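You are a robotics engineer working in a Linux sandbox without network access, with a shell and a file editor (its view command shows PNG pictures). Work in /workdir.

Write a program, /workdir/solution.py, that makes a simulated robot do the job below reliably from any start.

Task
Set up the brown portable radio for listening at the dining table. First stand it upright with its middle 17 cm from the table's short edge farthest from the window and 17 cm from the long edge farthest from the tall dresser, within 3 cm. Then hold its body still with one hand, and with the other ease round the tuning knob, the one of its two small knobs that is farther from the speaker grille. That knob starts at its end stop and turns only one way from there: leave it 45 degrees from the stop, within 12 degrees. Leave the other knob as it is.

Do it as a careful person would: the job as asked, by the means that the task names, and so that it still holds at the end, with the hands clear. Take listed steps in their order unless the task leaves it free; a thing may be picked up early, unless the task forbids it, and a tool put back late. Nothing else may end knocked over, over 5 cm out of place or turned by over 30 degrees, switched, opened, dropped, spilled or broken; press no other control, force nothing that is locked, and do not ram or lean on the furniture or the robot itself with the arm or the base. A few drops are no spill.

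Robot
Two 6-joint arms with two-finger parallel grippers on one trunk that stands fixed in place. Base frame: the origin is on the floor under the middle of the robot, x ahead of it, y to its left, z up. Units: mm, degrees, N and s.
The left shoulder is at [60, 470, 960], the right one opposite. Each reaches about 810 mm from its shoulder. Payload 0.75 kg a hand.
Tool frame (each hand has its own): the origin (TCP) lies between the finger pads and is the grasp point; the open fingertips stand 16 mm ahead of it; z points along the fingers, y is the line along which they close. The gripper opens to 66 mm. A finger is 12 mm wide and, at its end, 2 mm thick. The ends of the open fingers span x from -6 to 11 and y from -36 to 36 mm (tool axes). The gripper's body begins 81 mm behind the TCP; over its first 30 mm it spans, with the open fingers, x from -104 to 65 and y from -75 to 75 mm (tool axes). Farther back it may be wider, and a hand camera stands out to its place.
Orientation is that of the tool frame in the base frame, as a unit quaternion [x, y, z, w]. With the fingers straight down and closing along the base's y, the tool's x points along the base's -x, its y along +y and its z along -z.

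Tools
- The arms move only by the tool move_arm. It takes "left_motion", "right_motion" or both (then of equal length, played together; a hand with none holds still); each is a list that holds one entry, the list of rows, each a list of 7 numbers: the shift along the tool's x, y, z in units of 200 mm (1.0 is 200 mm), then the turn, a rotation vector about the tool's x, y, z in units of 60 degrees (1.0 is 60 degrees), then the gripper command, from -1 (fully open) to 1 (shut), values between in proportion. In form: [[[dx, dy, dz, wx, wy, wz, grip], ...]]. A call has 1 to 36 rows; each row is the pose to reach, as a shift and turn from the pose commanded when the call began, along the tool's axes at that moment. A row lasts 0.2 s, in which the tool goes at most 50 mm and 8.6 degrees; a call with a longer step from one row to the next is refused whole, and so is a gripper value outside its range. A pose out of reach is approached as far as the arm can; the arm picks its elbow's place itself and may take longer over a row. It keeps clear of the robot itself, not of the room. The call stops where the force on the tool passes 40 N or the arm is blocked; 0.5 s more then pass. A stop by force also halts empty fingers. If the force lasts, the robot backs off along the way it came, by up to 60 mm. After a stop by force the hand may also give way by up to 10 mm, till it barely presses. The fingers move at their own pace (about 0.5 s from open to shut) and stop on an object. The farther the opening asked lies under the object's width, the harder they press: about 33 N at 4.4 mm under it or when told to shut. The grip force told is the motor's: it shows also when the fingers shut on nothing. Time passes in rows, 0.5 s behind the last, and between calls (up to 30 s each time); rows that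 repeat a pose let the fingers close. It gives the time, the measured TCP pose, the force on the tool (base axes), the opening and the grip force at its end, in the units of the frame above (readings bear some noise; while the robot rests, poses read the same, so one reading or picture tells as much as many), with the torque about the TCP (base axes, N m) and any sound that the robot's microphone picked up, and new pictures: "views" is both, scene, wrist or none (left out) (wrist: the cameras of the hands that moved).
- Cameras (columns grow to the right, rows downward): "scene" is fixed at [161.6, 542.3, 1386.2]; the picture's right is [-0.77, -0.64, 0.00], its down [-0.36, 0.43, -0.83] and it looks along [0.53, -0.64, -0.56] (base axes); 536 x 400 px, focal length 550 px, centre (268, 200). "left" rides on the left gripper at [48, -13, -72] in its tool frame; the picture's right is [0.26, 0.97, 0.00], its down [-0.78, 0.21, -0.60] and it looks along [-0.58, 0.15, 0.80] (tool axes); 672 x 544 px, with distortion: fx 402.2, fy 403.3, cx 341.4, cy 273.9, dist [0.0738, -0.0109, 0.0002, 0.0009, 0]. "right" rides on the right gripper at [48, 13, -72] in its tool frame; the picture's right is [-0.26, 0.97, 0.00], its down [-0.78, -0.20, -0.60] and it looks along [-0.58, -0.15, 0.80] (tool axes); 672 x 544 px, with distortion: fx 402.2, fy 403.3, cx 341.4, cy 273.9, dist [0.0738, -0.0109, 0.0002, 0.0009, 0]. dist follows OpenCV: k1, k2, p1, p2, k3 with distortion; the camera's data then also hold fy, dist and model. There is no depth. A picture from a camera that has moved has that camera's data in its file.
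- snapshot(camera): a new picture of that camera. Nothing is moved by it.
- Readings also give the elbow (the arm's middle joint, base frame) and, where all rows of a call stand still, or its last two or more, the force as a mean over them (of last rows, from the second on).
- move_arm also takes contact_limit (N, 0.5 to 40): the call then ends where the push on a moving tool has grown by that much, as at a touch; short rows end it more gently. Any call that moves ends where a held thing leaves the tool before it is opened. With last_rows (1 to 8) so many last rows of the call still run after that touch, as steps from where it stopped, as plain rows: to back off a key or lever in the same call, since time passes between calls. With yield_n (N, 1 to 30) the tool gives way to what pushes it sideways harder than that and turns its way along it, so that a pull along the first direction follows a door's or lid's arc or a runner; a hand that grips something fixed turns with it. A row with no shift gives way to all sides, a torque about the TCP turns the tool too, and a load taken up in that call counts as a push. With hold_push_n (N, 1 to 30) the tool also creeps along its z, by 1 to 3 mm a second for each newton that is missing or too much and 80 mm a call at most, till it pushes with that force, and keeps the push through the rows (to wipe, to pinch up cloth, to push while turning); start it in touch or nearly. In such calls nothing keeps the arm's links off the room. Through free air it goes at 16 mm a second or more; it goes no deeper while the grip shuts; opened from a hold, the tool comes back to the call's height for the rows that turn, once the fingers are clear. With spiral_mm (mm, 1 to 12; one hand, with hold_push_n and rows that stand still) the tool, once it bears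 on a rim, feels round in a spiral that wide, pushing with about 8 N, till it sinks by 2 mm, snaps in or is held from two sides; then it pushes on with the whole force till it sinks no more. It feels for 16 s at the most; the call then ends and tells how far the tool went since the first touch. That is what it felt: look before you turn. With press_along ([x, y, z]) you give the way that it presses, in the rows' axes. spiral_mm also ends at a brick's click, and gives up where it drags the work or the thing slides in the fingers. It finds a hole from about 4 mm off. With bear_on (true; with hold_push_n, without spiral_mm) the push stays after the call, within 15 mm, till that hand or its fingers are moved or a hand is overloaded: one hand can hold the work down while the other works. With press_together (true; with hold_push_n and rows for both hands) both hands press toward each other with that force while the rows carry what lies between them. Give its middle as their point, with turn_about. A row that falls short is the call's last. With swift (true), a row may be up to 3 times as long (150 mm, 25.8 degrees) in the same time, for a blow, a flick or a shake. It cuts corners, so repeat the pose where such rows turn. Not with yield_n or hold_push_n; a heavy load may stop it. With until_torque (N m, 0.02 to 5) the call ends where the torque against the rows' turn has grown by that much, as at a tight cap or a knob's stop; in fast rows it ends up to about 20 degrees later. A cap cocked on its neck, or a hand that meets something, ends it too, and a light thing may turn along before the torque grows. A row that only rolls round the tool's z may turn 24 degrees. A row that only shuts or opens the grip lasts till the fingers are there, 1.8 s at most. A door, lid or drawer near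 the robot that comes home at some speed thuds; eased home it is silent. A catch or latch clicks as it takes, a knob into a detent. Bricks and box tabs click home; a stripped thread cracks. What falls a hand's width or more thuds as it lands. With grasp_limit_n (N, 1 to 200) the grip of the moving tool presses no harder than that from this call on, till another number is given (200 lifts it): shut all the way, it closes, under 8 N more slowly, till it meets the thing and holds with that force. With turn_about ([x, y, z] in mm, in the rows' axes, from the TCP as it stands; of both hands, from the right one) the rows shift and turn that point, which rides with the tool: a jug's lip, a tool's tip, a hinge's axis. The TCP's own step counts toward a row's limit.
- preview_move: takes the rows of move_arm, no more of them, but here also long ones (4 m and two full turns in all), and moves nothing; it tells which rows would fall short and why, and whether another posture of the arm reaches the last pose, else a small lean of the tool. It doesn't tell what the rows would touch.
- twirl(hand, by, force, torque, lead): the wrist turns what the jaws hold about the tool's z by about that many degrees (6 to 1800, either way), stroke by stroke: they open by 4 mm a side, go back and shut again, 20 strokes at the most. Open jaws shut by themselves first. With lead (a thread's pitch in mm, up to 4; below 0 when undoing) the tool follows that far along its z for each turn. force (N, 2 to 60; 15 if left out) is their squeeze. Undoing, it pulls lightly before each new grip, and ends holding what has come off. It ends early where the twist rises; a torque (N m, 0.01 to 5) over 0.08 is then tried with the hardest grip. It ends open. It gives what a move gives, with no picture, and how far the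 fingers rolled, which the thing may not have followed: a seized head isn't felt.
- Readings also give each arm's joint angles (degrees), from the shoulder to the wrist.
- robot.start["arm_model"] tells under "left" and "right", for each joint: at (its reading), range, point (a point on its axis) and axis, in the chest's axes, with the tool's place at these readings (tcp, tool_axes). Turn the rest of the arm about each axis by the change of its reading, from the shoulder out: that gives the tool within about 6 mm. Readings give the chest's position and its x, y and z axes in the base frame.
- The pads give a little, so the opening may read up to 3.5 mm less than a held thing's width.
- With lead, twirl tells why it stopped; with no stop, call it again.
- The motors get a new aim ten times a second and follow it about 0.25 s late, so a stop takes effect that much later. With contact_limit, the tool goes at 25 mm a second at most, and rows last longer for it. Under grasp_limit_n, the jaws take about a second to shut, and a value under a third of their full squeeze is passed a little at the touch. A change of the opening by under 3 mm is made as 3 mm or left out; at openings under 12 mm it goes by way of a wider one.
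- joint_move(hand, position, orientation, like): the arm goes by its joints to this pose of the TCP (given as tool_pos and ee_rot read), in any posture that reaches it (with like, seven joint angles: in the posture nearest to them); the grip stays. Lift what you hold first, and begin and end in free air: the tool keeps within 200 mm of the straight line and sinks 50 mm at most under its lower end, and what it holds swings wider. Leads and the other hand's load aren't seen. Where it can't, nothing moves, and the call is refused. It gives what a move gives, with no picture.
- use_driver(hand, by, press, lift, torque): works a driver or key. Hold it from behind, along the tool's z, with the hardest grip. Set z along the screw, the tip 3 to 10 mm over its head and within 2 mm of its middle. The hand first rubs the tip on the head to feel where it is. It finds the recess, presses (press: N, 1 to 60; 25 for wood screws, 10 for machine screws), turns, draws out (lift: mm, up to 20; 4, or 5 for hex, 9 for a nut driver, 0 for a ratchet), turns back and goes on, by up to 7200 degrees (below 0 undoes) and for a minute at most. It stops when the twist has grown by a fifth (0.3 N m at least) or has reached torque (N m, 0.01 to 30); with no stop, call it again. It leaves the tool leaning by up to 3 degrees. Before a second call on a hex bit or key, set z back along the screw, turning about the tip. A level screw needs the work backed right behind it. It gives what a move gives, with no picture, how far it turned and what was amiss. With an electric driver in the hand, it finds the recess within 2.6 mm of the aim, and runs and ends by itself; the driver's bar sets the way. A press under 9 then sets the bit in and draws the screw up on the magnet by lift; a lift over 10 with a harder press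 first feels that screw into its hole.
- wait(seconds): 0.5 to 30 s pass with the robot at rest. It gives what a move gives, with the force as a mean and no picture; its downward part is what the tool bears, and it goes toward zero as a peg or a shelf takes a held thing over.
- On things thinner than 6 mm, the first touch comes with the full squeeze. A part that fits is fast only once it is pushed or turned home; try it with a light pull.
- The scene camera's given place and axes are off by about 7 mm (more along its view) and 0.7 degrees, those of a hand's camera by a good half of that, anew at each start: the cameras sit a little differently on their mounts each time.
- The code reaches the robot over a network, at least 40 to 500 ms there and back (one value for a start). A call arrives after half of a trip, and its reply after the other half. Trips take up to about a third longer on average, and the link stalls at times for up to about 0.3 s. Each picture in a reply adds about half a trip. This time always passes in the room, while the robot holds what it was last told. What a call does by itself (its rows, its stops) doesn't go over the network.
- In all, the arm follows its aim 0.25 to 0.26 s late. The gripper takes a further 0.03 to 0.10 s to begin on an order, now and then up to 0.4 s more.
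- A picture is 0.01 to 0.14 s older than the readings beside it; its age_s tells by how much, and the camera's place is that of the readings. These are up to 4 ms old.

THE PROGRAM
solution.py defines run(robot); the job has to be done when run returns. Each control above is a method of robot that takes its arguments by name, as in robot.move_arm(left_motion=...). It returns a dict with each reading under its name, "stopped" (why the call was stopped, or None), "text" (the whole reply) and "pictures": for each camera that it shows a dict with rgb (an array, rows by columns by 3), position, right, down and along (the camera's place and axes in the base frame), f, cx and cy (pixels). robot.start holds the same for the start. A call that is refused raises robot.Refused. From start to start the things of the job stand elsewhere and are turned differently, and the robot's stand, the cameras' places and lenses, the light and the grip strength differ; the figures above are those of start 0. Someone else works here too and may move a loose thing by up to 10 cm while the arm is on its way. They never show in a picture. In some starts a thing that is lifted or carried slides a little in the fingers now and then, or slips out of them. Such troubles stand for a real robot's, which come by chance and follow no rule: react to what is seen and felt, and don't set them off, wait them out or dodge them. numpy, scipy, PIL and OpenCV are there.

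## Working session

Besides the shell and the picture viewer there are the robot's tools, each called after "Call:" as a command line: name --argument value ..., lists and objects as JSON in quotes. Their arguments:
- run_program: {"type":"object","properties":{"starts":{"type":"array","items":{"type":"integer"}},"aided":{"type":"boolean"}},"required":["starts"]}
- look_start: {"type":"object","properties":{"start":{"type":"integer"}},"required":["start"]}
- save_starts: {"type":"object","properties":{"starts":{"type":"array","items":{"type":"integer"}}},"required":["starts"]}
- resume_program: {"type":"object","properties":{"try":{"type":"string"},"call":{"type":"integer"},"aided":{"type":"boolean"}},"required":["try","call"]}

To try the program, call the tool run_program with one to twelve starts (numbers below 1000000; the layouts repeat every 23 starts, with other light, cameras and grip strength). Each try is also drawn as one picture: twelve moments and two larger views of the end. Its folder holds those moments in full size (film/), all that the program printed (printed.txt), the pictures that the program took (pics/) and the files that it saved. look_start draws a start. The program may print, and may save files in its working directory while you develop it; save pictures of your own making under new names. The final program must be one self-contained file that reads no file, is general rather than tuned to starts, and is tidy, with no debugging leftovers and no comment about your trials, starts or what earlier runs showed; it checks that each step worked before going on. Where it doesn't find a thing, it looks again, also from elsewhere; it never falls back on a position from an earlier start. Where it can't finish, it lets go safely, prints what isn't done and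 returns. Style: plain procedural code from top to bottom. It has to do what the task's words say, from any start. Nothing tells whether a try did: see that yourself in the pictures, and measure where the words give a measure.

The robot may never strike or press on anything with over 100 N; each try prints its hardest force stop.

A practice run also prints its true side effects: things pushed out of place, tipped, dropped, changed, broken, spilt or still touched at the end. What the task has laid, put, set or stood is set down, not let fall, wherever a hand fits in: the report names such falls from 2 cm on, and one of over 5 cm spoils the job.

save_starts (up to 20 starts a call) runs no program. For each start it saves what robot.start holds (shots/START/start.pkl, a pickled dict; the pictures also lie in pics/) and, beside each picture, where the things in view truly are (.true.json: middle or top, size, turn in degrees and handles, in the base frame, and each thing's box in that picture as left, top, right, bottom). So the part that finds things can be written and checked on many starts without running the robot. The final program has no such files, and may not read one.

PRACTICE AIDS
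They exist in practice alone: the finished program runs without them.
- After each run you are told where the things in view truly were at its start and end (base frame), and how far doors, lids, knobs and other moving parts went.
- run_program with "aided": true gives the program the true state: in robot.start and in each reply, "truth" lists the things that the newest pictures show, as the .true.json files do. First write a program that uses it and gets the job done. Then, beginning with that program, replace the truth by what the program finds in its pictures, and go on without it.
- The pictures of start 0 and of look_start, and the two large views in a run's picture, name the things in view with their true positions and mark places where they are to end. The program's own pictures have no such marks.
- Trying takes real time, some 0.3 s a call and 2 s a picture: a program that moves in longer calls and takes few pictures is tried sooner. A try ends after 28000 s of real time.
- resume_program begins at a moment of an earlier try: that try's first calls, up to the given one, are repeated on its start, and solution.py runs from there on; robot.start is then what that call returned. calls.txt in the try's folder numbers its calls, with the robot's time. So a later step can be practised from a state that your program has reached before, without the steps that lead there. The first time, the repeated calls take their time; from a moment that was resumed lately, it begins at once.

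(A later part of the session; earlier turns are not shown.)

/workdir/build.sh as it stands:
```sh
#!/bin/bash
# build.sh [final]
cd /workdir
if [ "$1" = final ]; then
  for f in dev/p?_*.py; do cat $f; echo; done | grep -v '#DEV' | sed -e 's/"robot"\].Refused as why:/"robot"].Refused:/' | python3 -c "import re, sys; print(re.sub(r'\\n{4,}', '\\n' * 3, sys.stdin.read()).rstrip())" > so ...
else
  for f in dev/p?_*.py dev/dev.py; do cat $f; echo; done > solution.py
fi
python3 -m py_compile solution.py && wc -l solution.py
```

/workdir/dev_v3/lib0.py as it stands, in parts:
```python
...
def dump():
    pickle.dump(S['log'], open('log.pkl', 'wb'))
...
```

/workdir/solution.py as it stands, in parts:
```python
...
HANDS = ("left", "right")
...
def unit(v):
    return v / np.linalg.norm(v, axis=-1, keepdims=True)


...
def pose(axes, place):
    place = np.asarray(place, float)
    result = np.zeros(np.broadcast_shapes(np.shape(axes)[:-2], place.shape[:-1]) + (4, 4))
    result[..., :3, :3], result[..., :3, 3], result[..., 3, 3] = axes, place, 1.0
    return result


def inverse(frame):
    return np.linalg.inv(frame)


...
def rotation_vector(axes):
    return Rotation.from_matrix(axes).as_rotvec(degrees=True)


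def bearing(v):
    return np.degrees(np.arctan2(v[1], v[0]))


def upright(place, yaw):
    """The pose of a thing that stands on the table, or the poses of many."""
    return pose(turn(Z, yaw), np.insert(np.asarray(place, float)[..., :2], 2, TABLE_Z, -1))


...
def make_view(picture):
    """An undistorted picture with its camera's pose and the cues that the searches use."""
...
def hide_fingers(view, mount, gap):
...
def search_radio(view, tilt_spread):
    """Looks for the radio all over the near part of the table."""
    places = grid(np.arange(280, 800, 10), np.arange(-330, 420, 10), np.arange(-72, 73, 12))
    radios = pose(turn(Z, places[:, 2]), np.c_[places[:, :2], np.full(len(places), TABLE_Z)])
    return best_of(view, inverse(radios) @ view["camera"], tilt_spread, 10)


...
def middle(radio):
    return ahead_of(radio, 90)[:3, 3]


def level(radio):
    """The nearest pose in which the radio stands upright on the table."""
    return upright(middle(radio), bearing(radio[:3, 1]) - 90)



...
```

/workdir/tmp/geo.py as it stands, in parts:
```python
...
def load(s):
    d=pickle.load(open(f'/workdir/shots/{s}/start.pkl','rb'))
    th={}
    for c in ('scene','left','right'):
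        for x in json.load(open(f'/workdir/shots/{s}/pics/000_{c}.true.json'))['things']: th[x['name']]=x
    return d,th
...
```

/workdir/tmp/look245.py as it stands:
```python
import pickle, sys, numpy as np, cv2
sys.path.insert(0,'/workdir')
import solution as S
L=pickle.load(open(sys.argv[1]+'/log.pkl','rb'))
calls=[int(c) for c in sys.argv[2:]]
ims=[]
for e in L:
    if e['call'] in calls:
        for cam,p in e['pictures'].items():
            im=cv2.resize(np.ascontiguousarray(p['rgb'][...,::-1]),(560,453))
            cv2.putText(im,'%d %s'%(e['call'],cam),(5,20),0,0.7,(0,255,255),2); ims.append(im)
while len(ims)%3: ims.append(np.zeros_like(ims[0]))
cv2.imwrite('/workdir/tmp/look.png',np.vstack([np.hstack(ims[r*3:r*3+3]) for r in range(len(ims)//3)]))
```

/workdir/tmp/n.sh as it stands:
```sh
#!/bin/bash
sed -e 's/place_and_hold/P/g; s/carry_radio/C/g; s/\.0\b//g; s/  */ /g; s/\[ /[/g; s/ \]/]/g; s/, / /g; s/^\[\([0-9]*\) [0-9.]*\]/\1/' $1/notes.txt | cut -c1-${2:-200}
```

Call:
run_program --starts '[245,61,84,153,176,199,52,75,58,59,63,46]' --aided true

```text
start 245: the program ran to its end; ended at 239 s after 150 calls; force stops 0; side effects: none; picture: runs/025_start245/film.png
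truly, at the start (base frame, mm): radio middle [567.0, 22.0, 856.0], turned -90.0 degrees; dining table top [1061.0, 71.0, 760.0], turned -135.0 degrees; radio tuning knob middle [516.0, -77.0, 816.0], turned to 0.0 degrees (shut 0.0, open 270.0); radio volume knob middle [516.0, -30.0, 816.0], turned to 0.0 degrees (shut 0.0, open 270.0)
truly, at the end (base frame, mm): radio middle [456.0, -131.0, 856.0], turned -55.0 degrees; dining table top [1061.0, 71.0, 760.0], turned -135.0 degrees; radio tuning knob middle [470.0, -242.0, 816.0], turned to 45.9 degrees (shut 0.0, open 270.0); radio volume knob middle [443.0, -203.0, 816.0], turned to 0.0 degrees (shut 0.0, open 270.0)
truly, parts that move: radio tuning knob turns from 0 (shut) to 270 (open) degrees: 0 at the start, 0 to 45.9 on the way, 45.9 at the end; radio volume knob turns from 0 (shut) to 270 (open) degrees: 0 at the start, 0 to 0 on the way, 0 at the end
Done: the radio stands 9 mm from its place, with its tuning knob turned.

start 61: the program ran to its end; ended at 232 s after 128 calls; force stops 0; side effects: none; picture: runs/025_start61/film.png
truly, at the start (base frame, mm): radio middle [567.0, 22.0, 856.0], turned -90.0 degrees; dining table top [1061.0, 71.0, 760.0], turned -135.0 degrees; radio tuning knob middle [516.0, -77.0, 816.0], turned to 0.0 degrees (shut 0.0, open 270.0); radio volume knob middle [516.0, -30.0, 816.0], turned to 0.0 degrees (shut 0.0, open 270.0)
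truly, at the end (base frame, mm): radio middle [455.0, -135.0, 856.0], turned -63.0 degrees; dining table top [1061.0, 71.0, 760.0], turned -135.0 degrees; radio tuning knob middle [454.0, -246.0, 816.0], turned to 45.8 degrees (shut 0.0, open 270.0); radio volume knob middle [433.0, -204.0, 816.0], turned to 0.0 degrees (shut 0.0, open 270.0)
truly, parts that move: radio tuning knob turns from 0 (shut) to 270 (open) degrees: 0 at the start, 0 to 45.8 on the way, 45.8 at the end; radio volume knob turns from 0 (shut) to 270 (open) degrees: 0 at the start, 0 to 0 on the way, 0 at the end
Done: the radio stands 2 mm from its place, with its tuning knob turned.

start 84: the program ran to its end; ended at 195 s after 132 calls; force stops 0; side effects: none; picture: runs/025_start84/film.png
truly, at the start (base frame, mm): radio middle [567.0, 22.0, 856.0], turned -90.0 degrees; dining table top [1061.0, 71.0, 760.0], turned -135.0 degrees; radio tuning knob middle [516.0, -77.0, 816.0], turned to 0.0 degrees (shut 0.0, open 270.0); radio volume knob middle [516.0, -30.0, 816.0], turned to 0.0 degrees (shut 0.0, open 270.0)
truly, at the end (base frame, mm): radio middle [458.0, -139.0, 856.0], turned -60.0 degrees; radio tuning knob middle [462.0, -250.0, 816.0], turned to 45.2 degrees (shut 0.0, open 270.0); radio volume knob middle [439.0, -209.0, 816.0], turned to 0.0 degrees (shut 0.0, open 270.0)
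truly, parts that move: radio tuning knob turns from 0 (shut) to 270 (open) degrees: 0 at the start, 0 to 45.2 on the way, 45.2 at the end; radio volume knob turns from 0 (shut) to 270 (open) degrees: 0 at the start, 0 to 0 on the way, 0 at the end
Done: the radio stands 6 mm from its place, with its tuning knob turned.

start 153: the program ran to its end; ended at 255 s after 146 calls; force stops 0; side effects: none; picture: runs/025_start153/film.png
truly, at the start (base frame, mm): radio middle [567.0, 22.0, 856.0], turned -90.0 degrees; dining table top [1061.0, 71.0, 760.0], turned -135.0 degrees; radio tuning knob middle [516.0, -77.0, 816.0], turned to 0.0 degrees (shut 0.0, open 270.0); radio volume knob middle [516.0, -30.0, 816.0], turned to 0.0 degrees (shut 0.0, open 270.0)
truly, at the end (base frame, mm): radio middle [455.0, -140.0, 856.0], turned -60.0 degrees; radio tuning knob middle [461.0, -251.0, 816.0], turned to 45.7 degrees (shut 0.0, open 270.0); radio volume knob middle [437.0, -211.0, 816.0], turned to 0.0 degrees (shut 0.0, open 270.0)
truly, parts that move: radio tuning knob turns from 0 (shut) to 270 (open) degrees: 0 at the start, 0 to 45.7 on the way, 45.7 at the end; radio volume knob turns from 0 (shut) to 270 (open) degrees: 0 at the start, 0 to 0 on the way, 0 at the end
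Done: the radio stands 1 mm from its place, with its tuning knob turned.

start 176: the program ran to its end; ended at 372 s after 238 calls; force stops 0; side effects: none; picture: runs/025_start176/film.png
truly, at the start (base frame, mm): radio middle [567.0, 22.0, 856.0], turned -90.0 degrees; dining table top [1061.0, 71.0, 760.0], turned -135.0 degrees; radio tuning knob middle [516.0, -77.0, 816.0], turned to 0.0 degrees (shut 0.0, open 270.0); radio volume knob middle [516.0, -30.0, 816.0], turned to 0.0 degrees (shut 0.0, open 270.0)
truly, at the end (base frame, mm): radio middle [454.0, -133.0, 856.0], turned -65.0 degrees; radio tuning knob middle [449.0, -244.0, 816.0], turned to 45.4 degrees (shut 0.0, open 270.0); radio volume knob middle [429.0, -201.0, 816.0], turned to 0.0 degrees (shut 0.0, open 270.0)
truly, parts that move: radio tuning knob turns from 0 (shut) to 270 (open) degrees: 0 at the start, 0 to 45.4 on the way, 45.4 at the end; radio volume knob turns from 0 (shut) to 270 (open) degrees: 0 at the start, 0 to 0 on the way, 0 at the end
Done: the radio stands 5 mm from its place, with its tuning knob turned.

start 199: the program ran to its end; ended at 210 s after 144 calls; force stops 0; side effects: none; picture: runs/025_start199/film.png
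truly, at the start (base frame, mm): radio middle [567.0, 22.0, 856.0], turned -90.0 degrees; dining table top [1061.0, 71.0, 760.0], turned -135.0 degrees; radio tuning knob middle [516.0, -77.0, 816.0], turned to 0.0 degrees (shut 0.0, open 270.0); radio volume knob middle [516.0, -30.0, 816.0], turned to 0.0 degrees (shut 0.0, open 270.0)
truly, at the end (base frame, mm): radio middle [454.0, -138.0, 856.0], turned -60.0 degrees; radio tuning knob middle [459.0, -249.0, 816.0], turned to 46.0 degrees (shut 0.0, open 270.0); radio volume knob middle [435.0, -209.0, 816.0], turned to 0.0 degrees (shut 0.0, open 270.0)
truly, parts that move: radio tuning knob turns from 0 (shut) to 270 (open) degrees: 0 at the start, 0 to 46 on the way, 46 at the end; radio volume knob turns from 0 (shut) to 270 (open) degrees: 0 at the start, 0 to 0 on the way, 0 at the end
Done: the radio stands 1 mm from its place, with its tuning knob turned.

start 52: the program ran to its end; ended at 237 s after 133 calls; force stops 0; side effects: none; picture: runs/025_start52/film.png
truly, at the start (base frame, mm): radio middle [455.0, 110.0, 856.0], turned -90.0 degrees; radio tuning knob middle [404.0, 11.0, 816.0], turned to 0.0 degrees (shut 0.0, open 270.0); radio volume knob middle [404.0, 58.0, 816.0], turned to 0.0 degrees (shut 0.0, open 270.0)
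truly, at the end (base frame, mm): radio middle [465.0, 5.0, 856.0], turned -68.0 degrees; radio tuning knob middle [455.0, -106.0, 816.0], turned to 45.3 degrees (shut 0.0, open 270.0)
truly, parts that move: radio tuning knob turns from 0 (shut) to 270 (open) degrees: 0 at the start, 0 to 45.3 on the way, 45.3 at the end; radio volume knob turns from 0 (shut) to 270 (open) degrees: 0 at the start, 0 to 0 on the way, 0 at the end
Done: the radio stands 9 mm from its place, with its tuning knob turned.

start 75: the program ran to its end; ended at 208 s after 134 calls; force stops 0; side effects: none; picture: runs/025_start75/film.png
truly, at the start (base frame, mm): radio middle [455.0, 110.0, 856.0], turned -90.0 degrees; dining table top [1061.0, 212.0, 760.0], turned -135.0 degrees; radio tuning knob middle [404.0, 11.0, 816.0], turned to 0.0 degrees (shut 0.0, open 270.0); radio volume knob middle [404.0, 58.0, 816.0], turned to 0.0 degrees (shut 0.0, open 270.0)
truly, at the end (base frame, mm): radio middle [467.0, 5.0, 856.0], turned -68.0 degrees; radio tuning knob middle [457.0, -106.0, 816.0], turned to 45.4 degrees (shut 0.0, open 270.0)
truly, parts that move: radio tuning knob turns from 0 (shut) to 270 (open) degrees: 0 at the start, 0 to 45.4 on the way, 45.4 at the end; radio volume knob turns from 0 (shut) to 270 (open) degrees: 0 at the start, 0 to 0 on the way, 0 at the end
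Done: the radio stands 10 mm from its place, with its tuning knob turned.

start 58: the program ran to its end; ended at 130 s after 90 calls; force stops 0; side effects: none; picture: runs/025_start58/film.png
truly, at the start (base frame, mm): radio middle [537.0, -1.0, 856.0], turned -90.0 degrees; dining table top [1061.0, 142.0, 760.0], turned -135.0 degrees; radio tuning knob middle [485.0, -100.0, 816.0], turned to 0.0 degrees (shut 0.0, open 270.0); radio volume knob middle [485.0, -53.0, 816.0], turned to 0.0 degrees (shut 0.0, open 270.0)
truly, at the end (base frame, mm): radio middle [456.0, -66.0, 856.0], turned -70.0 degrees; radio tuning knob middle [442.0, -176.0, 816.0], turned to 45.6 degrees (shut 0.0, open 270.0); radio volume knob middle [426.0, -132.0, 816.0], turned to 0.0 degrees (shut 0.0, open 270.0)
truly, parts that move: radio tuning knob turns from 0 (shut) to 270 (open) degrees: 0 at the start, 0 to 45.6 on the way, 45.6 at the end; radio volume knob turns from 0 (shut) to 270 (open) degrees: 0 at the start, 0 to 0 on the way, 0 at the end
Done: the radio stands 1 mm from its place, with its tuning knob turned.

start 59: the program ran to its end; ended at 241 s after 141 calls; force stops 0; side effects: none; picture: runs/025_start59/film.png
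truly, at the start (base frame, mm): radio middle [544.0, 23.0, 856.0], turned -90.0 degrees; dining table top [1061.0, 141.0, 760.0], turned -135.0 degrees; radio tuning knob middle [493.0, -75.0, 816.0], turned to 0.0 degrees (shut 0.0, open 270.0); radio volume knob middle [493.0, -29.0, 816.0], turned to 0.0 degrees (shut 0.0, open 270.0)
truly, at the end (base frame, mm): radio middle [462.0, -73.0, 856.0], turned -68.0 degrees; radio tuning knob middle [450.0, -184.0, 816.0], turned to 45.0 degrees (shut 0.0, open 270.0); radio volume knob middle [433.0, -140.0, 816.0], turned to 0.0 degrees (shut 0.0, open 270.0)
truly, parts that move: radio tuning knob turns from 0 (shut) to 270 (open) degrees: 0 at the start, 0 to 45 on the way, 45 at the end; radio volume knob turns from 0 (shut) to 270 (open) degrees: 0 at the start, 0 to 0 on the way, 0 at the end
Done: the radio stands 9 mm from its place, with its tuning knob turned.

start 63: the program ran to its end; ended at 174 s after 93 calls; force stops 0; side effects: none; picture: runs/025_start63/film.png
truly, at the start (base frame, mm): radio middle [523.0, 28.0, 856.0], turned -90.0 degrees; dining table top [1131.0, 354.0, 760.0], turned -135.0 degrees; radio tuning knob middle [471.0, -70.0, 816.0], turned to 0.0 degrees (shut 0.0, open 270.0); radio volume knob middle [471.0, -24.0, 816.0], turned to 0.0 degrees (shut 0.0, open 270.0)
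truly, at the end (base frame, mm): radio middle [530.0, 144.0, 856.0], turned -50.0 degrees; radio tuning knob middle [553.0, 35.0, 816.0], turned to 46.3 degrees (shut 0.0, open 270.0)
truly, parts that move: radio tuning knob turns from 0 (shut) to 270 (open) degrees: 0 at the start, 0 to 46.3 on the way, 46.3 at the end; radio volume knob turns from 0 (shut) to 270 (open) degrees: 0 at the start, 0 to 0.5 on the way, 0 at the end
Done: the radio stands 7 mm from its place, with its tuning knob turned.

start 46: the program ran to its end; ended at 165 s after 101 calls; force stops 0; side effects: none; picture: runs/025_start46/film.png
truly, at the start (base frame, mm): radio middle [600.0, 59.0, 856.0], turned -90.0 degrees; dining table top [1096.0, 318.0, 760.0], turned -135.0 degrees; radio tuning knob middle [548.0, -40.0, 816.0], turned to 0.0 degrees (shut 0.0, open 270.0); radio volume knob middle [548.0, 7.0, 816.0], turned to 0.0 degrees (shut 0.0, open 270.0)
truly, at the end (base frame, mm): radio middle [488.0, 110.0, 856.0], turned -39.0 degrees; radio tuning knob middle [532.0, 8.0, 816.0], turned to 44.5 degrees (shut 0.0, open 270.0)
truly, parts that move: radio tuning knob turns from 0 (shut) to 270 (open) degrees: 0 at the start, 0 to 44.5 on the way, 44.5 at the end; radio volume knob turns from 0 (shut) to 270 (open) degrees: 0 at the start, 0 to 0 on the way, 0 at the end
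Done: the radio stands 3 mm from its place, with its tuning knob turned.
```

```bash
cd /workdir && for d in runs/025_*; do echo "== $d"; bash tmp/n.sh $d 230 | grep -E "plan|survey|refused|askew|looking|swing_to<come|out of reach|stopped|heard|turned|hold |sight.*UNSURE" | cut -c1-190; done | cut -c1-170
```

```text
== runs/025_start153
7 survey [571.5 15.] -0.85 goal [455.5 -143.6] off [115.9 158.6]
7 plan 122.96 left [60 10] [515.5 -63.6] -20.00
7 looking [0. 35. 0.]
42 survey [515. -68.5] -20.69 goal [451.7 -147.9] off [63.3 79.4]
42 plan 57.67 right [0 35] [451.7 -147.9] 30.00
42 looking [0. 35. 0.]
83 goal refused None
87 goal refused None
91 survey [458.8 -133.9] 30.42 goal [459.2 -132.7] off [-0.4 -1.2]
91 looking [44.8 65. 50.]
105 hold [0.6 -5.3 -9.] True
110 turned 0.00
125 turned 48.29
138 goal refused None
142 goal refused None
146 survey [467.3 -144.6] 28.57 goal [467.9 -143.5] off [-0.6 -1.1]
== runs/025_start176
7 survey [573.5 27.5] 0.02 goal [461.3 -132.1] off [112.3 159.7]
7 plan 110.07 left [60 10] [521.3 -52.1] -20.00
7 looking [0. 35. 0.]
44 survey [520.8 -59.4] -20.13 goal [455.4 -143.2] off [65.4 83.8]
44 plan 57.71 right [0 35] [455.4 -143.2] 32.50
44 looking [0. 35. 0.]
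88 goal refused None
92 goal refused None
96 survey [472.6 -124.] 32.01 goal [469.2 -138.8] off [3.4 14.8]
96 plan 66.35 right [10 20] [469.2 -138.8] 40.00
96 looking [0. 35. 0.]
111 hoist r n=2 [473. -135. 965.] err [0.1 2.3 6.5] 1 tau [0.6 -0.1 1.4] F10 lead [0. 0. 0.] sag [-0.3 0. -0.3] gap 0 q [31 31 65 25 79 -102] stopped in row 4 (right hand
120 goal refused None
124 goal refused None
128 goal refused None
132 survey [451.8 -132.9] 39.80 goal [452. -156.6] off [-0.2 23.8]
132 plan 67.70 right [20 -10] [452. -156.6] 22.50
132 looking [0. 35. 0.]
142 hoist r n=2 [454. -126. 968.] err [4.1 1.2 8.2] 1 tau [-0.1 -0.1 -0.1] F1 lead [0. 0. 0.] sag [0. 0. 0.] gap 0 q [46 24 76 -11 62 -77] stopped in row 1 (right hand): 
151 goal refused None
155 goal refused None
159 survey [458.1 -112.8] 42.97 goal [461.8 -135.6] off [-3.7 22.8]
159 plan 46.31 right [10 -10] [461.8 -135.6] 25.00
159 looking [0. 35. 0.]
193 survey [459.2 -133.2] 24.27 goal [463.8 -135.8] off [-4.7 2.6]
193 looking [37.5 60. 50.]
206 hold [-3.7 -6.9 -3.7] True
211 turned 0.00
225 turned 47.33
238 survey [459.9 -134.8] 24.06 goal [463.8 -137.5] off [-3.9 2.7]
== runs/025_start199
7 survey [576.4 20.5] -0.56 goal [462. -138.7] off [114.4 159.2]
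7 plan 121.53 left [60 10] [522. -58.7] -20.00
7 looking [0. 35. 0.]
41 survey [522. -65.5] -20.99 goal [455.9 -143.8] off [66.2 78.3]
41 plan 62.79 right [0 35] [455.9 -143.8] 30.00
41 looking [0. 35. 0.]
82 goal refused None
86 goal refused None
90 survey [470. -145.3] 28.46 goal [470.7 -146.4] off [-0.7 1.1]
90 looking [44.9 65. 50.]
104 hold [-3.4 -4.2 -4.6] True
109 turned 0.00
123 turned 47.26
136 goal refused None
140 goal refused None
144 survey [469.2 -145.3] 28.32 goal [470. -146.3] off [-0.8 1.]
== runs/025_start245
7 survey [567.3 26.8] 0.13 goal [455.4 -134.6] off [111.9 161.4]
7 plan 111.64 left [60 10] [515.4 -54.6] -20.00
7 looking [0. 35. 0.]
42 survey [522.6 -53.4] -19.65 goal [456.1 -137.8] off [66.6 84.4]
42 plan 66.38 right [5 35] [456.1 -137.8] 37.50
42 looking [0. 35. 0.]
88 goal refused None
92 goal refused None
96 survey [469.9 -139.8] 33.36 goal [467.9 -148.9] off [2. 9.1]
96 looking [50. 60. 100.]
109 hold [-1.4 -2.8 -5.7] True
114 turned 0.00
129 turned 47.60
142 goal refused None
146 goal refused None
150 survey [470.2 -139.9] 33.32 goal [468.8 -148.3] off [1.3 8.4]
== runs/025_start46
7 survey [620.5 58.1] -0.41 goal [505.9 100.8] off [114.6 -42.8]
7 plan 81.32 left [55 20] [505.9 100.8] 50.00
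7 looking [0. 35. 0.]
47 goal refused None
51 survey [487.6 109.5] 50.59 goal [489.8 106.7] off [-2.1 2.8]
51 looking [10. 45. 0.]
64 hold [-0.8 0.3 -6.1] True
69 turned 0.00
84 turned 45.40
97 goal refused None
101 survey [487.9 112.6] 50.97 goal [489.8 109.7] off [-1.9 2.9]
== runs/025_start52
7 survey [457.3 109.3] -0.01 goal [458.5 -1.] off [-1.2 110.3]
7 plan 94.18 right [45 35] [558.5 -81.] 40.00
7 looking [12.5 35. 50.]
56 survey [541.2 -63.4] 43.27 goal [449. 0.2] off [92.2 -63.7]
56 plan 33.04 right [40 0] [449. 0.2] 22.50
56 looking [0. 35. 0.]
86 survey [469.2 8.5] 22.41 goal [461. 6.6] off [8.3 1.9]
86 looking [5.3 40. 0.]
99 hold [-0.9 -2.5 -1.2] True
104 turned 0.00
120 turned 47.67
133 survey [469.1 6.1] 22.00 goal [460.7 4.5] off [8.4 1.7]
== runs/025_start58
7 survey [541.7 2.5] -0.28 goal [459.4 -63.1] off [82.3 65.6]
7 plan 64.58 left [30 35] [459.4 -63.1] 20.00
7 looking [0. 35. 0.]
43 survey [466. -63.9] 19.41 goal [465.8 -64.3] off [0.2 0.4]
43 looking [22.5 45. 50.]
58 hold [2.7 0. -1.6] True
63 turned 0.00
77 turned 47.52
90 survey [466.4 -67.9] 19.23 goal [466.4 -68.6] off [0. 0.7]
== runs/025_start59
7 survey [576.8 -5.5] -2.88 goal [476.5 -97.8] off [100.3 92.3]
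7 plan 96.52 right [40 35] [556.5 -197.8] 50.00
7 looking [5.6 40. 0.]
57 survey [537. -156.6] 53.65 goal [454.2 -63.5] off [82.8 -93.1]
57 plan 30.46 right [20 0] [454.2 -63.5] 22.50
57 looking [0. 35. 0.]
94 survey [465.8 -71.] 21.37 goal [463.2 -63.3] off [2.6 -7.8]
94 looking [22.5 45. 50.]
107 hold [2.7 -1.5 -3.9] True
113 turned 0.00
127 turned 46.72
141 survey [465.9 -69.6] 21.24 goal [462.3 -61.7] off [3.5 -7.9]
== runs/025_start61
7 survey [572.8 23.] -0.18 goal [457.8 -138.9] off [115. 161.8]
7 plan 113.40 left [60 10] [517.8 -58.9] -20.00
7 looking [0. 35. 0.]
43 survey [520.3 -63.7] -25.14 goal [458. -139.8] off [62.3 76.2]
43 plan 57.94 right [0 35] [458. -139.8] 27.50
43 looking [2.4 35. 0.]
83 survey [459.9 -137.7] 25.76 goal [460.7 -139.6] off [-0.8 1.9]
83 looking [42.5 65. 50.]
96 hold [-4.5 -4. -1.8] True
101 turned 0.00
115 turned 48.49
128 survey [460. -137.6] 25.74 goal [459.7 -139.8] off [0.3 2.2]
== runs/025_start63
7 survey [533.5 33.5] 0.39 goal [532. 148.] off [1.6 -114.5]
7 plan 58.79 left [50 10] [532. 148.] 40.00
7 looking [0. 35. 0.]
44 survey [537. 147.8] 39.89 goal [531.2 145.8] off [5.8 2.]
44 looking [0. 35. 0.]
57 hold [-1.2 -0.7 -2.7] True
63 turned 0.00
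80 turned 47.93
93 survey [538. 148.] 40.37 goal [531.5 146.] off [6.5 2.]
== runs/025_start75
7 survey [456.1 114.2] 0.66 goal [458.6 4.3] off [-2.5 109.9]
7 plan 98.18 right [45 35] [498.6 -15.7] 50.00
7 looking [15.2 35. 50.]
55 survey [489.2 -4.] 50.46 goal [454.1 0.8] off [35.1 -4.9]
55 plan 33.28 right [40 0] [454.1 0.8] 22.50
55 looking [0. 35. 0.]
84 survey [474.2 4.] 22.00 goal [464.1 1.9] off [10. 2.2]
84 looking [6.5 40. 0.]
99 hold [-1.1 -1.5 -1.9] True
104 turned 0.00
121 turned 46.95
134 survey [472.1 5.6] 22.14 goal [461.9 3.7] off [10.2 1.9]
== runs/025_start84
7 survey [574. 20.7] -0.74 goal [459.5 -138.3] off [114.6 159.]
7 plan 115.22 left [60 10] [519.5 -58.3] -20.00
7 looking [0. 35. 0.]
43 survey [520.9 -61.1] -20.36 goal [457.9 -142.6] off [63. 81.5]
43 plan 63.17 right [0 35] [457.9 -142.6] 30.00
43 looking [0. 35. 0.]
85 survey [469.4 -139.4] 28.66 goal [468.2 -136.6] off [1.2 -2.8]
85 looking [49.2 55. 100.]
100 hold [-5. -5.1 -3.9] True
105 turned 0.00
119 turned 47.07
132 survey [466.2 -142.5] 28.90 goal [468. -137.3] off [-1.8 -5.3]
```

```bash
cd /workdir && cat > tmp/relerr.py <<'EOF'
import sys,re,glob,numpy as np
G={6:(453,0),9:(523,0),11:(488,35),12:(453,-71),13:(453,-70),15:(453,-141),17:(523,142)}
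for k in (0,3,8,16,18,20): G[k]=(488,106)
num=r'-?\d+\.?\d*'
for d in sorted(glob.glob(sys.argv[1])):
    s=int(d.split('start')[1]); g=np.array(G.get(s%23,(453,71)),float); T=None; out=[]; cams=''
    for l in open(d+'/notes.txt'):
        body=l.split(']',1)[1]
        if body.strip().startswith('truth'):
            T=np.array(re.findall(num,body)[:2],float)
        if ' search ' in l and ' sure ' in l: cams+=body.split()[1][0]
        if 'goal refused' in l: cams+='/'
        if 'survey' in l:
            v=np.array(re.findall(num,body),float)
            out.append('%s abs %.0f rel %.0f'%(cams,np.linalg.norm(v[:2]-T),np.linalg.norm(v[5:7]-(T-g)))); cams=''
    print(s,' | '.join(out))
EOF
python3 tmp/relerr.py 'runs/025_*'; bash tmp/n.sh runs/025_start176 200 | awk '$1>=104 && $1<=146' | grep -E "truth|hoist|heard|set_open" | cut -c1-170
```

```text
153 lr abs 8 rel 5 | lr abs 6 rel 1 | r/sr/sr abs 7 rel 3 | r/sr/r abs 13 rel 3
176 lr abs 9 rel 4 | lr abs 3 rel 1 | r/sr/sr abs 14 rel 3 | r/sr/sr/r abs 15 rel 8 | r/sr/sr abs 7 rel 3 | lr abs 5 rel 9 | lr abs 6 rel 7
199 slr abs 10 rel 4 | slr abs 6 rel 2 | r/r/r abs 18 rel 3 | r/r/r abs 17 rel 3
245 slr abs 5 rel 3 | slr abs 6 rel 2 | r/r/r abs 16 rel 1 | r/r/r abs 17 rel 2
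46 slr abs 21 rel 5 | r/lr abs 1 rel 2 | r/lr abs 3 rel 2
52 slr abs 2 rel 3 | r abs 5 rel 2 | slr abs 5 rel 5 | slr abs 4 rel 5
58 slr abs 6 rel 5 | slr abs 9 rel 6 | slr abs 11 rel 5
59 slr abs 43 rel 9 | sr abs 5 rel 4 | slr abs 6 rel 7 | slr abs 5 rel 7
61 slr abs 6 rel 2 | slr abs 5 rel 0 | lr abs 6 rel 6 | lr abs 6 rel 4
63 lr abs 12 rel 2 | lr abs 9 rel 0 | lr abs 9 rel 0
75 slr abs 4 rel 5 | r abs 5 rel 6 | slr abs 7 rel 5 | slr abs 5 rel 5
84 slr abs 7 rel 4 | slr abs 6 rel 2 | sr abs 11 rel 6 | sr abs 9 rel 10
104 set_opening<C r n=1 [473. -124. 944.] err [0. 0. 0.] 0 tau [0.5 -2.6 2.3] F9 lead [0.1 -0.5 0.4] sag [-0.2 0.6 -0.1] gap 11 q [33 31 69 23 72 -93] 
105 hoist r n=2 [473. -125. 944.] err [-1.2 -1. -4.3] 0.3 tau [-0.1 3.5 -1.7] F7 lead [0.2 1.5 -0.4] sag [-0.2 0.6 -0.1] gap 11 q [33 31 69 23 73 -93] 
106 hoist r n=2 [472. -126. 949.] err [-2.4 -2.8 -5.1] 1 tau [0.4 7.8 -5.8] F20 lead [0.1 2.7 -1.1] sag [-0.2 0.6 -0.1] gap 11 q [33 31 68 22 74 -92] 
107 hoist r n=2 [476. -123. 961.] err [0.8 -0.2 0.8] 0.3 tau [-0.1 7.2 -6.1] F23 lead [0.1 2.5 -0.8] sag [-0.2 0.6 -0.1] gap 11 q [33 31 66 22 76 -92] 
108 hoist r n=2 [476. -123. 962.] err [-0. -0.5 -1.3] 0.1 tau [-0.5 8. -6.4] F23 lead [0.1 2.4 -1.1] sag [-0.2 0.6 -0.1] gap 11 q [33 31 66 22 76 -92] 
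109 hoist r n=7 [473. -135. 963.] err [-0.6 2.3 0.2] 0.4 tau [-0.2 7.1 -5.2] F18 lead [-0.2 2.1 -1.1] sag [-0.2 0.6 -0.1] gap 11 q [32 31 65 24 79 -100] 
110 truth [460 -122 876] 40.00 6 766.00 [465 -130 963] [0 0]
111 hoist r n=2 [473. -135. 965.] err [0.1 2.3 6.5] 1 tau [0.6 -0.1 1.4] F10 lead [0. 0. 0.] sag [-0.3 0. -0.3] gap 0 q [31 31 65 25 79 -102] stopped in row 4 (right hand
113 truth [445 -119 856] 42.00 0 760.00 [445 -119 944] [0 0]
114 set_opening<let_go r n=1 [475. -135. 967.] err [0. 0. 0.] 0 tau [-0.3 0.2 1.1] F9 lead [-0.1 0. -0.1] sag [-0.3 0. -0.3] gap 34 q [31 31 65 25 79 -102] 
118 truth [445 -119 856] 42.00 0 760.00 [445 -119 944] [0 0]
119 truth [445 -119 856] 42.00 0 760.00 [445 -119 944] [0 0]
120 truth [445 -119 856] 42.00 0 760.00 [445 -119 944] [0 0]
122 truth [445 -119 856] 42.00 0 760.00 [445 -119 944] [0 0]
123 truth [445 -119 856] 42.00 0 760.00 [445 -119 944] [0 0]
124 truth [445 -119 856] 42.00 0 760.00 [445 -119 944] [0 0]
126 truth [445 -119 856] 42.00 0 760.00 [445 -119 944] [0 0]
127 truth [445 -119 856] 42.00 0 760.00 [445 -119 944] [0 0]
128 truth [445 -119 856] 42.00 0 760.00 [445 -119 944] [0 0]
130 truth [445 -119 856] 42.00 0 760.00 [445 -119 944] [0 0]
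131 truth [445 -119 856] 42.00 0 760.00 [445 -119 944] [0 0]
132 truth [445 -119 856] 42.00 0 760.00 [445 -119 944] [0 0]
134 truth [445 -119 856] 42.00 0 760.00 [445 -119 944] [0 0]
138 set_opening<C r n=1 [449. -128. 941.] err [0. 0. 0.] 0 tau [-0.4 -2. 2.4] F9 lead [-0.2 -0.6 0.5] sag [-0.3 0.3 0.5] gap 9 q [46 25 80 -11 59 -76] 
139 hoist r n=2 [448. -129. 941.] err [-1.9 -1.8 -4.2] 0.5 tau [-0.4 3.7 -2.4] F8 lead [-0.3 1.4 -0.3] sag [-0.3 0.3 0.5] gap 9 q [46 25 80 -11 59 -76] 
140 hoist r n=2 [447. -127. 946.] err [-3.5 -1.4 -5.7] 0.8 tau [-0.5 7.9 -6.1] F20 lead [-0.3 2.5 -1.2] sag [-0.3 0.3 0.5] gap 9 q [46 25 79 -11 61 -77] 
141 hoist r n=3 [453. -126. 967.] err [1.6 -1. 9.4] 0.8 tau [-0.4 3.5 -2.3] F8 lead [-0.2 1.4 -0.8] sag [-0.3 0.3 0.5] gap 13 q [46 24 76 -11 62 -77] 
142 hoist r n=2 [454. -126. 968.] err [4.1 1.2 8.2] 1 tau [-0.1 -0.1 -0.1] F1 lead [0. 0. 0.] sag [0. 0. 0.] gap 0 q [46 24 76 -11 62 -77] stopped in row 1 (right hand): 
144 truth [452 -116 856] 42.00 0 760.00 [452 -116 944] [0 0]
145 set_opening<let_go r n=1 [454. -126. 968.] err [0. 0. 0.] 0 tau [0.1 -0.5 0.] F1 lead [0. 0. 0.] sag [0. 0. 0.] gap 34 q [46 24 76 -11 62 -77] 
```

```bash
cd /workdir && bash tmp/n.sh runs/025_start59 200 | awk '$1<=16' | cut -c1-200; echo; bash tmp/n.sh runs/025_start46 200 | awk '$1<=10' | cut -c1-200; python3 tmp/relerr.py 'runs/01[78]_*' | cut -c1-150; python3 tmp/look245.py runs/025_start59 5 6 7
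```

```text
0 truth [544 23 856] 0.00 0 760.00 [544 23 944] [0 0]
1 truth [544 23 856] 0.00 0 760.00 [544 23 944] [0 0]
1 mount left 1 0.67 [-7.4 2.9 -0.7]
2 truth [544 23 856] 0.00 0 760.00 [544 23 944] [0 0]
2 mount right 1 0.99 [1.9 0.3 -1.4]
3 run l n=8 [330. 148. 1100.] err [-0.9 -0.9 -0.2] 0.4 tau [-0.1 3.9 -2.3] F8 lead [0.2 1.2 -0.7] sag [0.2 -0.5 -0.2] gap 66 q [50 14 65 0 102 50] 
3 run r n=8 [256. -160. 1100.] err [0.5 0.6 -0.5] 0.3 tau [0.6 3.6 1.4] F20 lead [0.3 1.1 0.3] sag [0. -0.4 0.] gap 66 q [58 2 80 0 99 58] 
4 look_round l n=14 [157. 224. 1153.] err [-3.3 4. 3.3] 0.7 tau [-0.2 1.7 1.8] F13 lead [0.9 0.2 -0.] sag [0.9 -0.5 -0.4] gap 66 q [73 -26 98 -6 92 19] 
4 look_round r n=14 [158. -223. 1150.] err [-2. -2.8 -0.3] 0.5 tau [0.1 2.4 1.9] F15 lead [-0.3 0.4 -0.3] sag [-0.3 -0.6 -0.7] gap 66 q [73 -25 99 -6 91 19] 
5 truth [544 23 856] 0.00 0 760.00 [544 23 944] [0]
6 truth [544 23 856] 0.00 0 760.00 [544 23 944] [0]
6 mount left 2 0.97 [-7.3 3.1 -0.9]
7 truth [544 23 856] 0.00 0 760.00 [544 23 944] [0]
7 mount right 2 1.00 [1.7 0.1 -1.4]
7 search scene sure 111 0.87 seen off [558.4 18.1 761.9] [-0.4 0.2 -1.6]
7 search left sure 94 0.82 seen off [580.3 -3. 740.1] [-0. 3.6 -0.]
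7 search right sure 118 0.92 seen off [560.7 22.5 768.6] [0.8 0. -2.]
7 locate [0.2 -1. -1.3 -1.4 2.4 -0.9 1.3 -1.7 -0.3]
7 corner [90. 86.] [105. 110.] 1.00
7 survey [576.8 -5.5] -2.88 goal [476.5 -97.8] off [100.3 92.3]
7 plan 96.52 right [40 35] [556.5 -197.8] 50.00
7 looking [5.6 40. 0.]
8 reach r n=16 [433. -89. 1036.] err [0. 1.1 -5.3] 1 tau [-0.2 -2.4 -1.9] F23 lead [-0.3 -0.8 -0.9] sag [-0.1 0.3 -0.4] gap 66 q [54 23 65 -18 74 -40] 
9 truth [544 23 856] 0.00 0 760.00 [544 23 944] [0 0]
9 sight right sure 108 0.85 seen off [-13.8 9.6 -2.3] [-0.1 -0.2 0.4] [16.6 0.5]
10 reach r n=9 [551. -36. 996.] err [0. 1.2 -1.2] 0.4 tau [-0.7 -2.8 -1.3] F18 lead [-0.3 -0.4 -0.4] sag [-0. 0.7 -0.1] gap 34 q [44 31 72 3 26 -60] 
11 reach r n=3 [552. -38. 975.] err [0.7 -0.4 3.2] 0.2 tau [-0.6 -3. 2.3] F8 lead [-0.2 -0.6 0.6] sag [0.1 0.6 0.] gap 34 q [44 32 74 5 22 -61] 
12 truth [544 23 856] 0.00 0 760.00 [544 23 944] [0 0]
12 watch left sure 89 0.77 seen off [-0.7 0.9 0.3] [0.4 0.2 0.5]
13 reach r n=8 [579. -14. 944.] err [2.7 -0.7 -0.7] 0.6 tau [0. -2.4 -2.3] F26 lead [0.1 -0.4 -0.5] sag [0.1 0.6 0.] gap 34 q [44 41 64 4 23 -60] 
14 reach r n=2 [576. -12. 948.] err [0.2 0.9 2.7] 0.4 tau [0.3 4.6 -2.] F9 lead [0.1 2.1 -0.3] sag [-0. 0.2 0.2] gap 34 q [44 41 64 3 24 -59] 
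15 reach r n=2 [574. -12. 944.] err [-2.1 0.5 -1.1] 0.5 tau [0.1 4. 1.8] F29 lead [0. 2. 0.3] sag [-0. 0.3 -0.1] gap 34 q [44 41 64 4 24 -60] 
16 truth [544 23 856] 0.00 0 760.00 [544 23 944] [0 0]
16 watch left sure 83 0.72 seen off [-0.9 0.7 0.8] [0.5 0. 1.1]

0 truth [600 59 856] 0.00 0 760.00 [600 59 944] [0 0]
1 truth [600 59 856] 0.00 0 760.00 [600 59 944] [0 0]
1 mount left 1 0.96 [-3.9 1.3 -6.8]
2 truth [600 59 856] 0.00 0 760.00 [600 59 944] [0 0]
2 mount right 1 0.96 [-1.8 -1. -2.4]
3 run l n=6 [209. 111. 1099.] err [1.6 -1.5 -1.1] 0.3 tau [-0.3 3.4 -1.7] F7 lead [-0. 1.4 -0.3] sag [0.1 0. 0.1] gap 66 q [68 7 74 0 100 67] 
3 run r n=6 [281. -95. 1098.] err [0.7 0.1 -2.] 0.3 tau [0.5 3.4 -2.1] F7 lead [0.1 1.1 -0.9] sag [-0.1 -0.3 -0.5] gap 66 q [60 17 60 0 104 59] 
4 look_round l n=14 [158. 224. 1153.] err [-2.5 4. 3.2] 0.4 tau [-0.1 2.1 2.1] F16 lead [0.2 0.6 0.4] sag [0.3 -0.3 -0.1] gap 66 q [72 -26 98 -5 92 18] 
4 look_round r n=14 [158. -224. 1155.] err [-2.4 -4. 5.] 0.6 tau [0.2 1.9 1.8] F14 lead [-0.4 0.2 0.1] sag [-0.5 -0.6 -0.3] gap 66 q [72 -26 98 -6 92 19] 
5 truth [600 59 856] 0.00 0 760.00 [600 59 944] [0]
6 truth [600 59 856] 0.00 0 760.00 [600 59 944] [0]
6 mount left 2 0.97 [-4.3 0.6 -7.1]
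7 truth [600 59 856] 0.00 0 760.00 [600 59 944] [0]
7 mount right 2 0.99 [-3.1 -1.1 -2.3]
7 search scene sure 101 0.79 seen off [605.9 56.4 766.8] [-0.3 0.3 1.]
7 search left sure 93 0.93 seen off [618. 32.5 745.9] [-1.5 2.6 -2.8]
7 search right sure 112 0.88 seen off [576.9 66.8 738.8] [0.7 3.8 0.2]
7 locate [1.5 0.9 -1.4 -2.7 -0.7 0.8 1.7 0.1 -0.2]
7 corner [100. 52.] [108. 86.] 1.00
7 survey [620.5 58.1] -0.41 goal [505.9 100.8] off [114.6 -42.8]
7 plan 81.32 left [55 20] [505.9 100.8] 50.00
7 looking [0. 35. 0.]
8 reach l n=18 [471. 138. 1030.] err [-0.3 0.9 -5.5] 1.2 tau [0.8 -2.4 -1.9] F20 lead [0. -0.6 -0.5] sag [-0.3 0.4 -0.1] gap 66 q [42 20 73 -14 63 -62] 
9 truth [600 59 856] 0.00 0 760.00 [600 59 944] [0 0]
9 sight left sure 93 0.85 seen off [-34.9 6.8 10.5] [1.3 -2.2 2.3] [45.2 3.4]
10 reach l n=8 [584. 71. 994.] err [-1.5 -3.1 1.3] 0.4 tau [-0.1 -2.2 2.1] F7 lead [-0.2 -0.6 0.4] sag [-0.1 0.3 -0.] gap 34 q [43 28 80 -43 22 -25] 
100 slr abs 24 rel 123 | slr abs 18 rel 96 | slr abs 9 rel 44 | slr abs 9 rel 42
101 lr abs 9 rel 72 | lr abs 10 rel 46 | slr abs 27 rel 42
102 lr abs 17 rel 192 | lr abs 11 rel 37 | lr abs 10 rel 38
103 slr abs 24 rel 189 | slr abs 21 rel 97 | slr abs 18 rel 49 | slr abs 19 rel 49
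104 slr abs 6 rel 129 | slr abs 6 rel 50 | slr abs 7 rel 49
105 slr abs 7 rel 136 | slr abs 3 rel 52 | slr abs 1 rel 55
106 slr abs 6 rel 130 | slr abs 8 rel 92 | lr abs 9 rel 51 | lr abs 10 rel 49
107 slr abs 5 rel 167 | slr abs 5 rel 111 | slr abs 6 rel 122 | slr abs 6 rel 134 | sr abs 6 rel 118
108 slr abs 12 rel 211 | slr abs 11 rel 40 | slr abs 12 rel 40
109 lr abs 10 rel 122 | lr abs 8 rel 49 | lr abs 7 rel 50
110 slr abs 12 rel 130 | slr abs 10 rel 44 | slr abs 9 rel 45
111 slr abs 10 rel 74 | slr abs 13 rel 54 | slr abs 13 rel 55
107 slr abs 6 rel 3 | slr abs 7 rel 1 | slr abs 7 rel 1 | sr/sr/r/sr/ abs 7 rel 5 | slr abs 7 rel 8 | slr abs 7 rel 10
115 slr abs 6 rel 3 | sr/slr abs 2 rel 2 | sr/slr abs 2 rel 2
116 slr abs 2 rel 3 | sr abs 6 rel 5 | sr/slr abs 6 rel 2
117 slr abs 2 rel 2 | lr abs 12 rel 5 | lr abs 10 rel 6
118 slr abs 7 rel 1 | slr abs 7 rel 1 | slr abs 7 rel 2
120 slr abs 6 rel 2 | slr abs 8 rel 5 | slr abs 5 rel 4
121 slr abs 3 rel 3 | slr abs 10 rel 2 | lr abs 3 rel 6 | lr abs 2 rel 6
122 slr abs 6 rel 3 | slr abs 10 rel 5 | slr abs 10 rel 4
126 slr abs 26 rel 1 | sr abs 8 rel 6 | slr abs 18 rel 2 | slr abs 16 rel 3 | slr abs 16 rel 3
128 slr abs 24 rel 9 | slr abs 6 rel 3 | slr abs 6 rel 5
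130 slr abs 18 rel 3 | slr abs 15 rel 2 | sr/sr abs 17 rel 6 | slr abs 23 rel 7 | slr abs 16 rel 7
132 slr abs 7 rel 0 | slr abs 7 rel 2 | slr abs 7 rel 2
```

View /workdir/tmp/look.png

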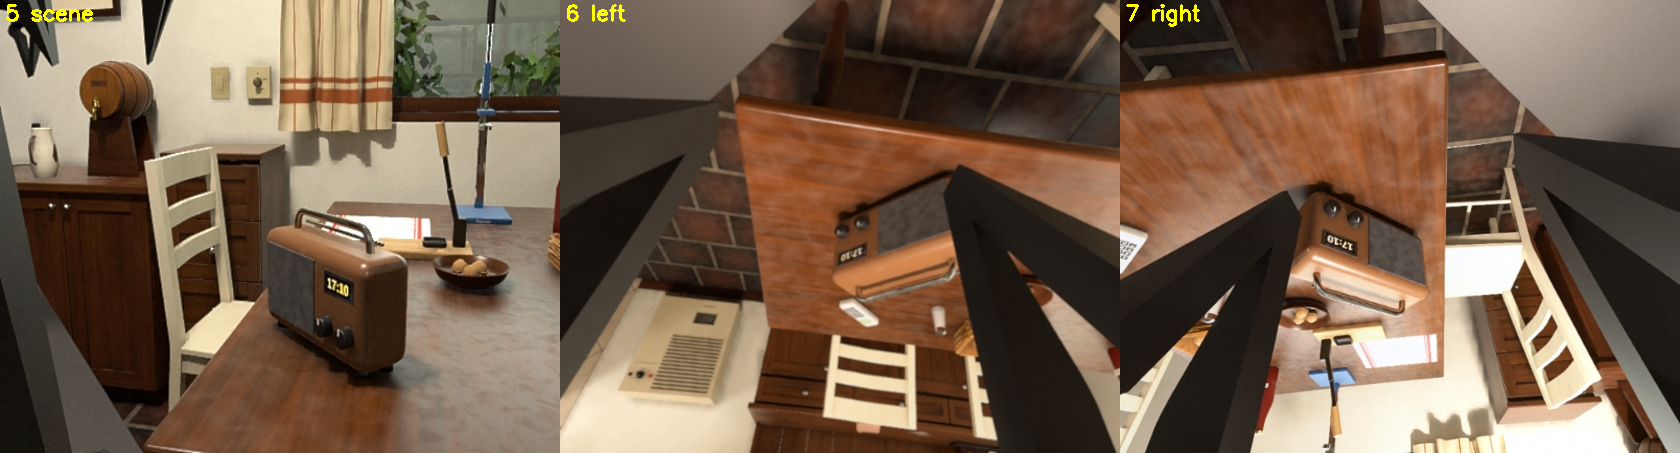

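```bash
cd /workdir && ./build.sh final && nproc && grep -h "goal refused" runs/018*/notes.txt runs/025*/notes.txt | grep -v None; cat > tmp/refit.py <<'EOF'
import sys, pickle, glob; sys.path.insert(0,'/workdir')
import os; os.environ['OMP_NUM_THREADS']='1'; os.environ['OPENBLAS_NUM_THREADS']='1'
import numpy as np, cv2
from solution import *
from multiprocessing import Pool
cv2.setNumThreads(1)
def work(d):
    L=pickle.load(open(d+'/log.pkl','rb')); out=[]
    mounts={h:[x['mount'] for x in L if x.get('mount') is not None and list(x['pictures'])==[h] and x['tag']=='sight'] for h in HANDS}
    if not all(mounts.values()): return out
    for i,e in enumerate(L):
        if e['tag']=='search' and i>=2 and [list(x['pictures']) for x in L[i-2:i+1]]==[['scene'],['left'],['right']]:
            T=e['truth'].get('radio')
            if T is None or T['tilt']>2 or T['centre'][2]<800: continue
            rec={'run':d,'call':e['call'],'T':(T['centre'][0],T['centre'][1],T['yaw']+90),'cams':{}}
            for x in L[i-2:i+1]:
                cam=list(x['pictures'])[0]; v=make_view(x['pictures'][cam])
                if cam!='scene':
                    tool=pose(Rotation.from_quat(x['r'][cam+'_ee_rot']).as_matrix(), x['r'][cam+'_tool_pos'])
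                    v['camera']=tool@mounts[cam][-1]; hide_fingers(v,mounts[cam][-1],66)
                f=search_radio(v,1.0 if cam=='scene' else 3.5)
                if f['sure']: rec['cams'][cam]=(v['camera'],f)
            out.append(rec)
    return out
if __name__=='__main__':
    ds=[d for d in sorted(glob.glob('runs/01[5-8]_*')+glob.glob('runs/025_*')) if os.path.exists(d+'/log.pkl')]
    with Pool(os.cpu_count()) as p: R=sum(p.map(work,ds,1),[])
    pickle.dump(R,open('tmp/looks.pkl','wb')); print(len(ds),len(R))
EOF
time timeout 570 python3 tmp/refit.py
```

```text
1110 solution.py
2
54 219
real	2m8.245s
user	4m3.110s
sys	0m5.853s
```

```bash
cd /workdir && cat > tmp/loc.py <<'EOF'
import sys, pickle; sys.path.insert(0,'/workdir')
import numpy as np
from solution import *
np.set_printoptions(precision=1, suppress=True, linewidth=200)
R=[r for r in pickle.load(open('tmp/looks.pkl','rb')) if any(h in r['cams'] for h in HANDS)]
# error statistics of single cameras
for cam in ('scene','left','right'):
    A=[]
    for r in R:
        if cam in r['cams']:
            given,f=r['cams'][cam]; T=upright(r['T'][:2],r['T'][2]); seen=T@f['camera']
            ray=unit((T[:3,3]-given[:3,3])*[1,1,0]); side=np.cross(Z,ray)
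            d=(seen-given)[:3,3]; m=middle(f['radio'])-middle(T)
            A.append([d@ray,d@side,rotation_vector(seen[:3,:3]@given[:3,:3].T)[2],m@ray,m@side,m[2]])
    A=np.array(A); print(cam,len(A),'mean',A.mean(0),'sd',A.std(0),'max',np.abs(A).max(0))
def evaluate(misses_of,name):
    E=[]
    for r in R:
        first=level(next(iter(r['cams'].values()))[1]['radio'])
        b=least_squares(lambda g: np.concatenate([misses_of(c,given,f,upright(g,g[2])) for c,(given,f) in r['cams'].items()]),[*first[:2,3],bearing(first[:3,0])])
        E.append([np.linalg.norm(b.x[:2]-r['T'][:2]),abs(b.x[2]-r['T'][2]),np.abs(b.fun).max()])
    E=np.array(E); print(name,'pos',np.percentile(E[:,0],[50,90,97,100]),'yaw',np.percentile(E[:,1],[50,90,100]),'res',np.percentile(E[:,2],[50,90,99,100]))
def old(c,given,f,radio):
    seen=radio@f['camera']; p,t=(14,1) if c=='scene' else (9,3)
    return np.r_[(seen-given)[:2,3]/p, rotation_vector(seen[:3,:3]@given[:3,:3].T)[2]/t]
evaluate(old,'old')
def make(ps,ts,ph,th,share_s,share_h):
    def m(c,given,f,radio):
        seen=radio@f['camera']; p,t,s=(ps,ts,share_s) if c=='scene' else (ph,th,share_h)
        local=(inverse(f['camera'])@[0,0,90,1]); pt=np.r_[s*local[:3],1]
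        return np.r_[((seen-given)@pt)[:2]/p, rotation_vector(seen[:3,:3]@given[:3,:3].T)[2]/t]
    return m
for a in [(10,1.3,9,3,1,0),(10,1.3,12,3,1,0),(8,1.3,12,3,1,0),(10,1.3,12,3,1,.3),(10,1.3,12,3,1,.5),(10,1.5,10,3,1,.2),(10,1.3,12,2.5,1,.3),(12,1.3,12,3,1,.3),(10,1.3,12,3,.7,.3)]:
    evaluate(make(*a),a)
EOF
python3 tmp/loc.py
```

```text
scene 136 mean [-8.4  2.8 -0.2  5.4  1.2 -1.7] sd [13.6 15.   0.8 11.3  8.1  7.7] max [72.1 98.   3.9 53.1 18.1 28.4]
left 168 mean [-3.5 -6.4  0.2 -2.5  5.4 -2.5] sd [ 8.4  8.4  1.8 15.3 19.3 13.9] max [64.6 27.2  4.6 54.6 60.2 45.7]
right 219 mean [-5.7  2.9  0.3 -3.8  1.8 -6.5] sd [ 5.7  6.1  2.1 15.5 19.  15.8] max [27.2 18.9  5.6 38.2 43.9 33.4]
old pos [ 7.7 17.4 21.  43.5] yaw [0.5 1.7 3.8] res [0.8 1.5 2.7 3.9]
(10, 1.3, 9, 3, 1, 0) pos [ 7.8 17.  21.1 34.3] yaw [0.5 1.7 2.7] res [0.8 1.6 2.7 3.1]
(10, 1.3, 12, 3, 1, 0) pos [ 8.3 16.7 19.3 32.3] yaw [0.5 1.7 2.7] res [0.7 1.4 2.2 2.8]
(8, 1.3, 12, 3, 1, 0) pos [ 8.7 16.7 19.1 37.7] yaw [0.5 1.7 2.7] res [0.8 1.4 2.3 3.2]
(10, 1.3, 12, 3, 1, 0.3) pos [ 7.2 17.6 21.6 28.4] yaw [0.5 1.7 3. ] res [0.8 1.5 2.5 2.9]
(10, 1.3, 12, 3, 1, 0.5) pos [ 7.5 19.9 24.1 26.4] yaw [0.5 1.7 3.1] res [0.9 1.6 2.7 3. ]
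(10, 1.5, 10, 3, 1, 0.2) pos [ 7.5 17.3 21.6 30.9] yaw [0.5 1.7 2.7] res [0.8 1.6 2.7 3.1]
(10, 1.3, 12, 2.5, 1, 0.3) pos [ 7.3 17.6 21.9 27.8] yaw [0.5 1.7 2.6] res [0.9 1.6 2.5 2.9]
(12, 1.3, 12, 3, 1, 0.3) pos [ 7.  18.1 22.4 29.7] yaw [0.5 1.7 3. ] res [0.8 1.5 2.4 2.7]
(10, 1.3, 12, 3, 0.7, 0.3) pos [ 7.5 18.1 22.8 29.6] yaw [0.5 1.7 3. ] res [0.8 1.5 2.8 3.3]
```

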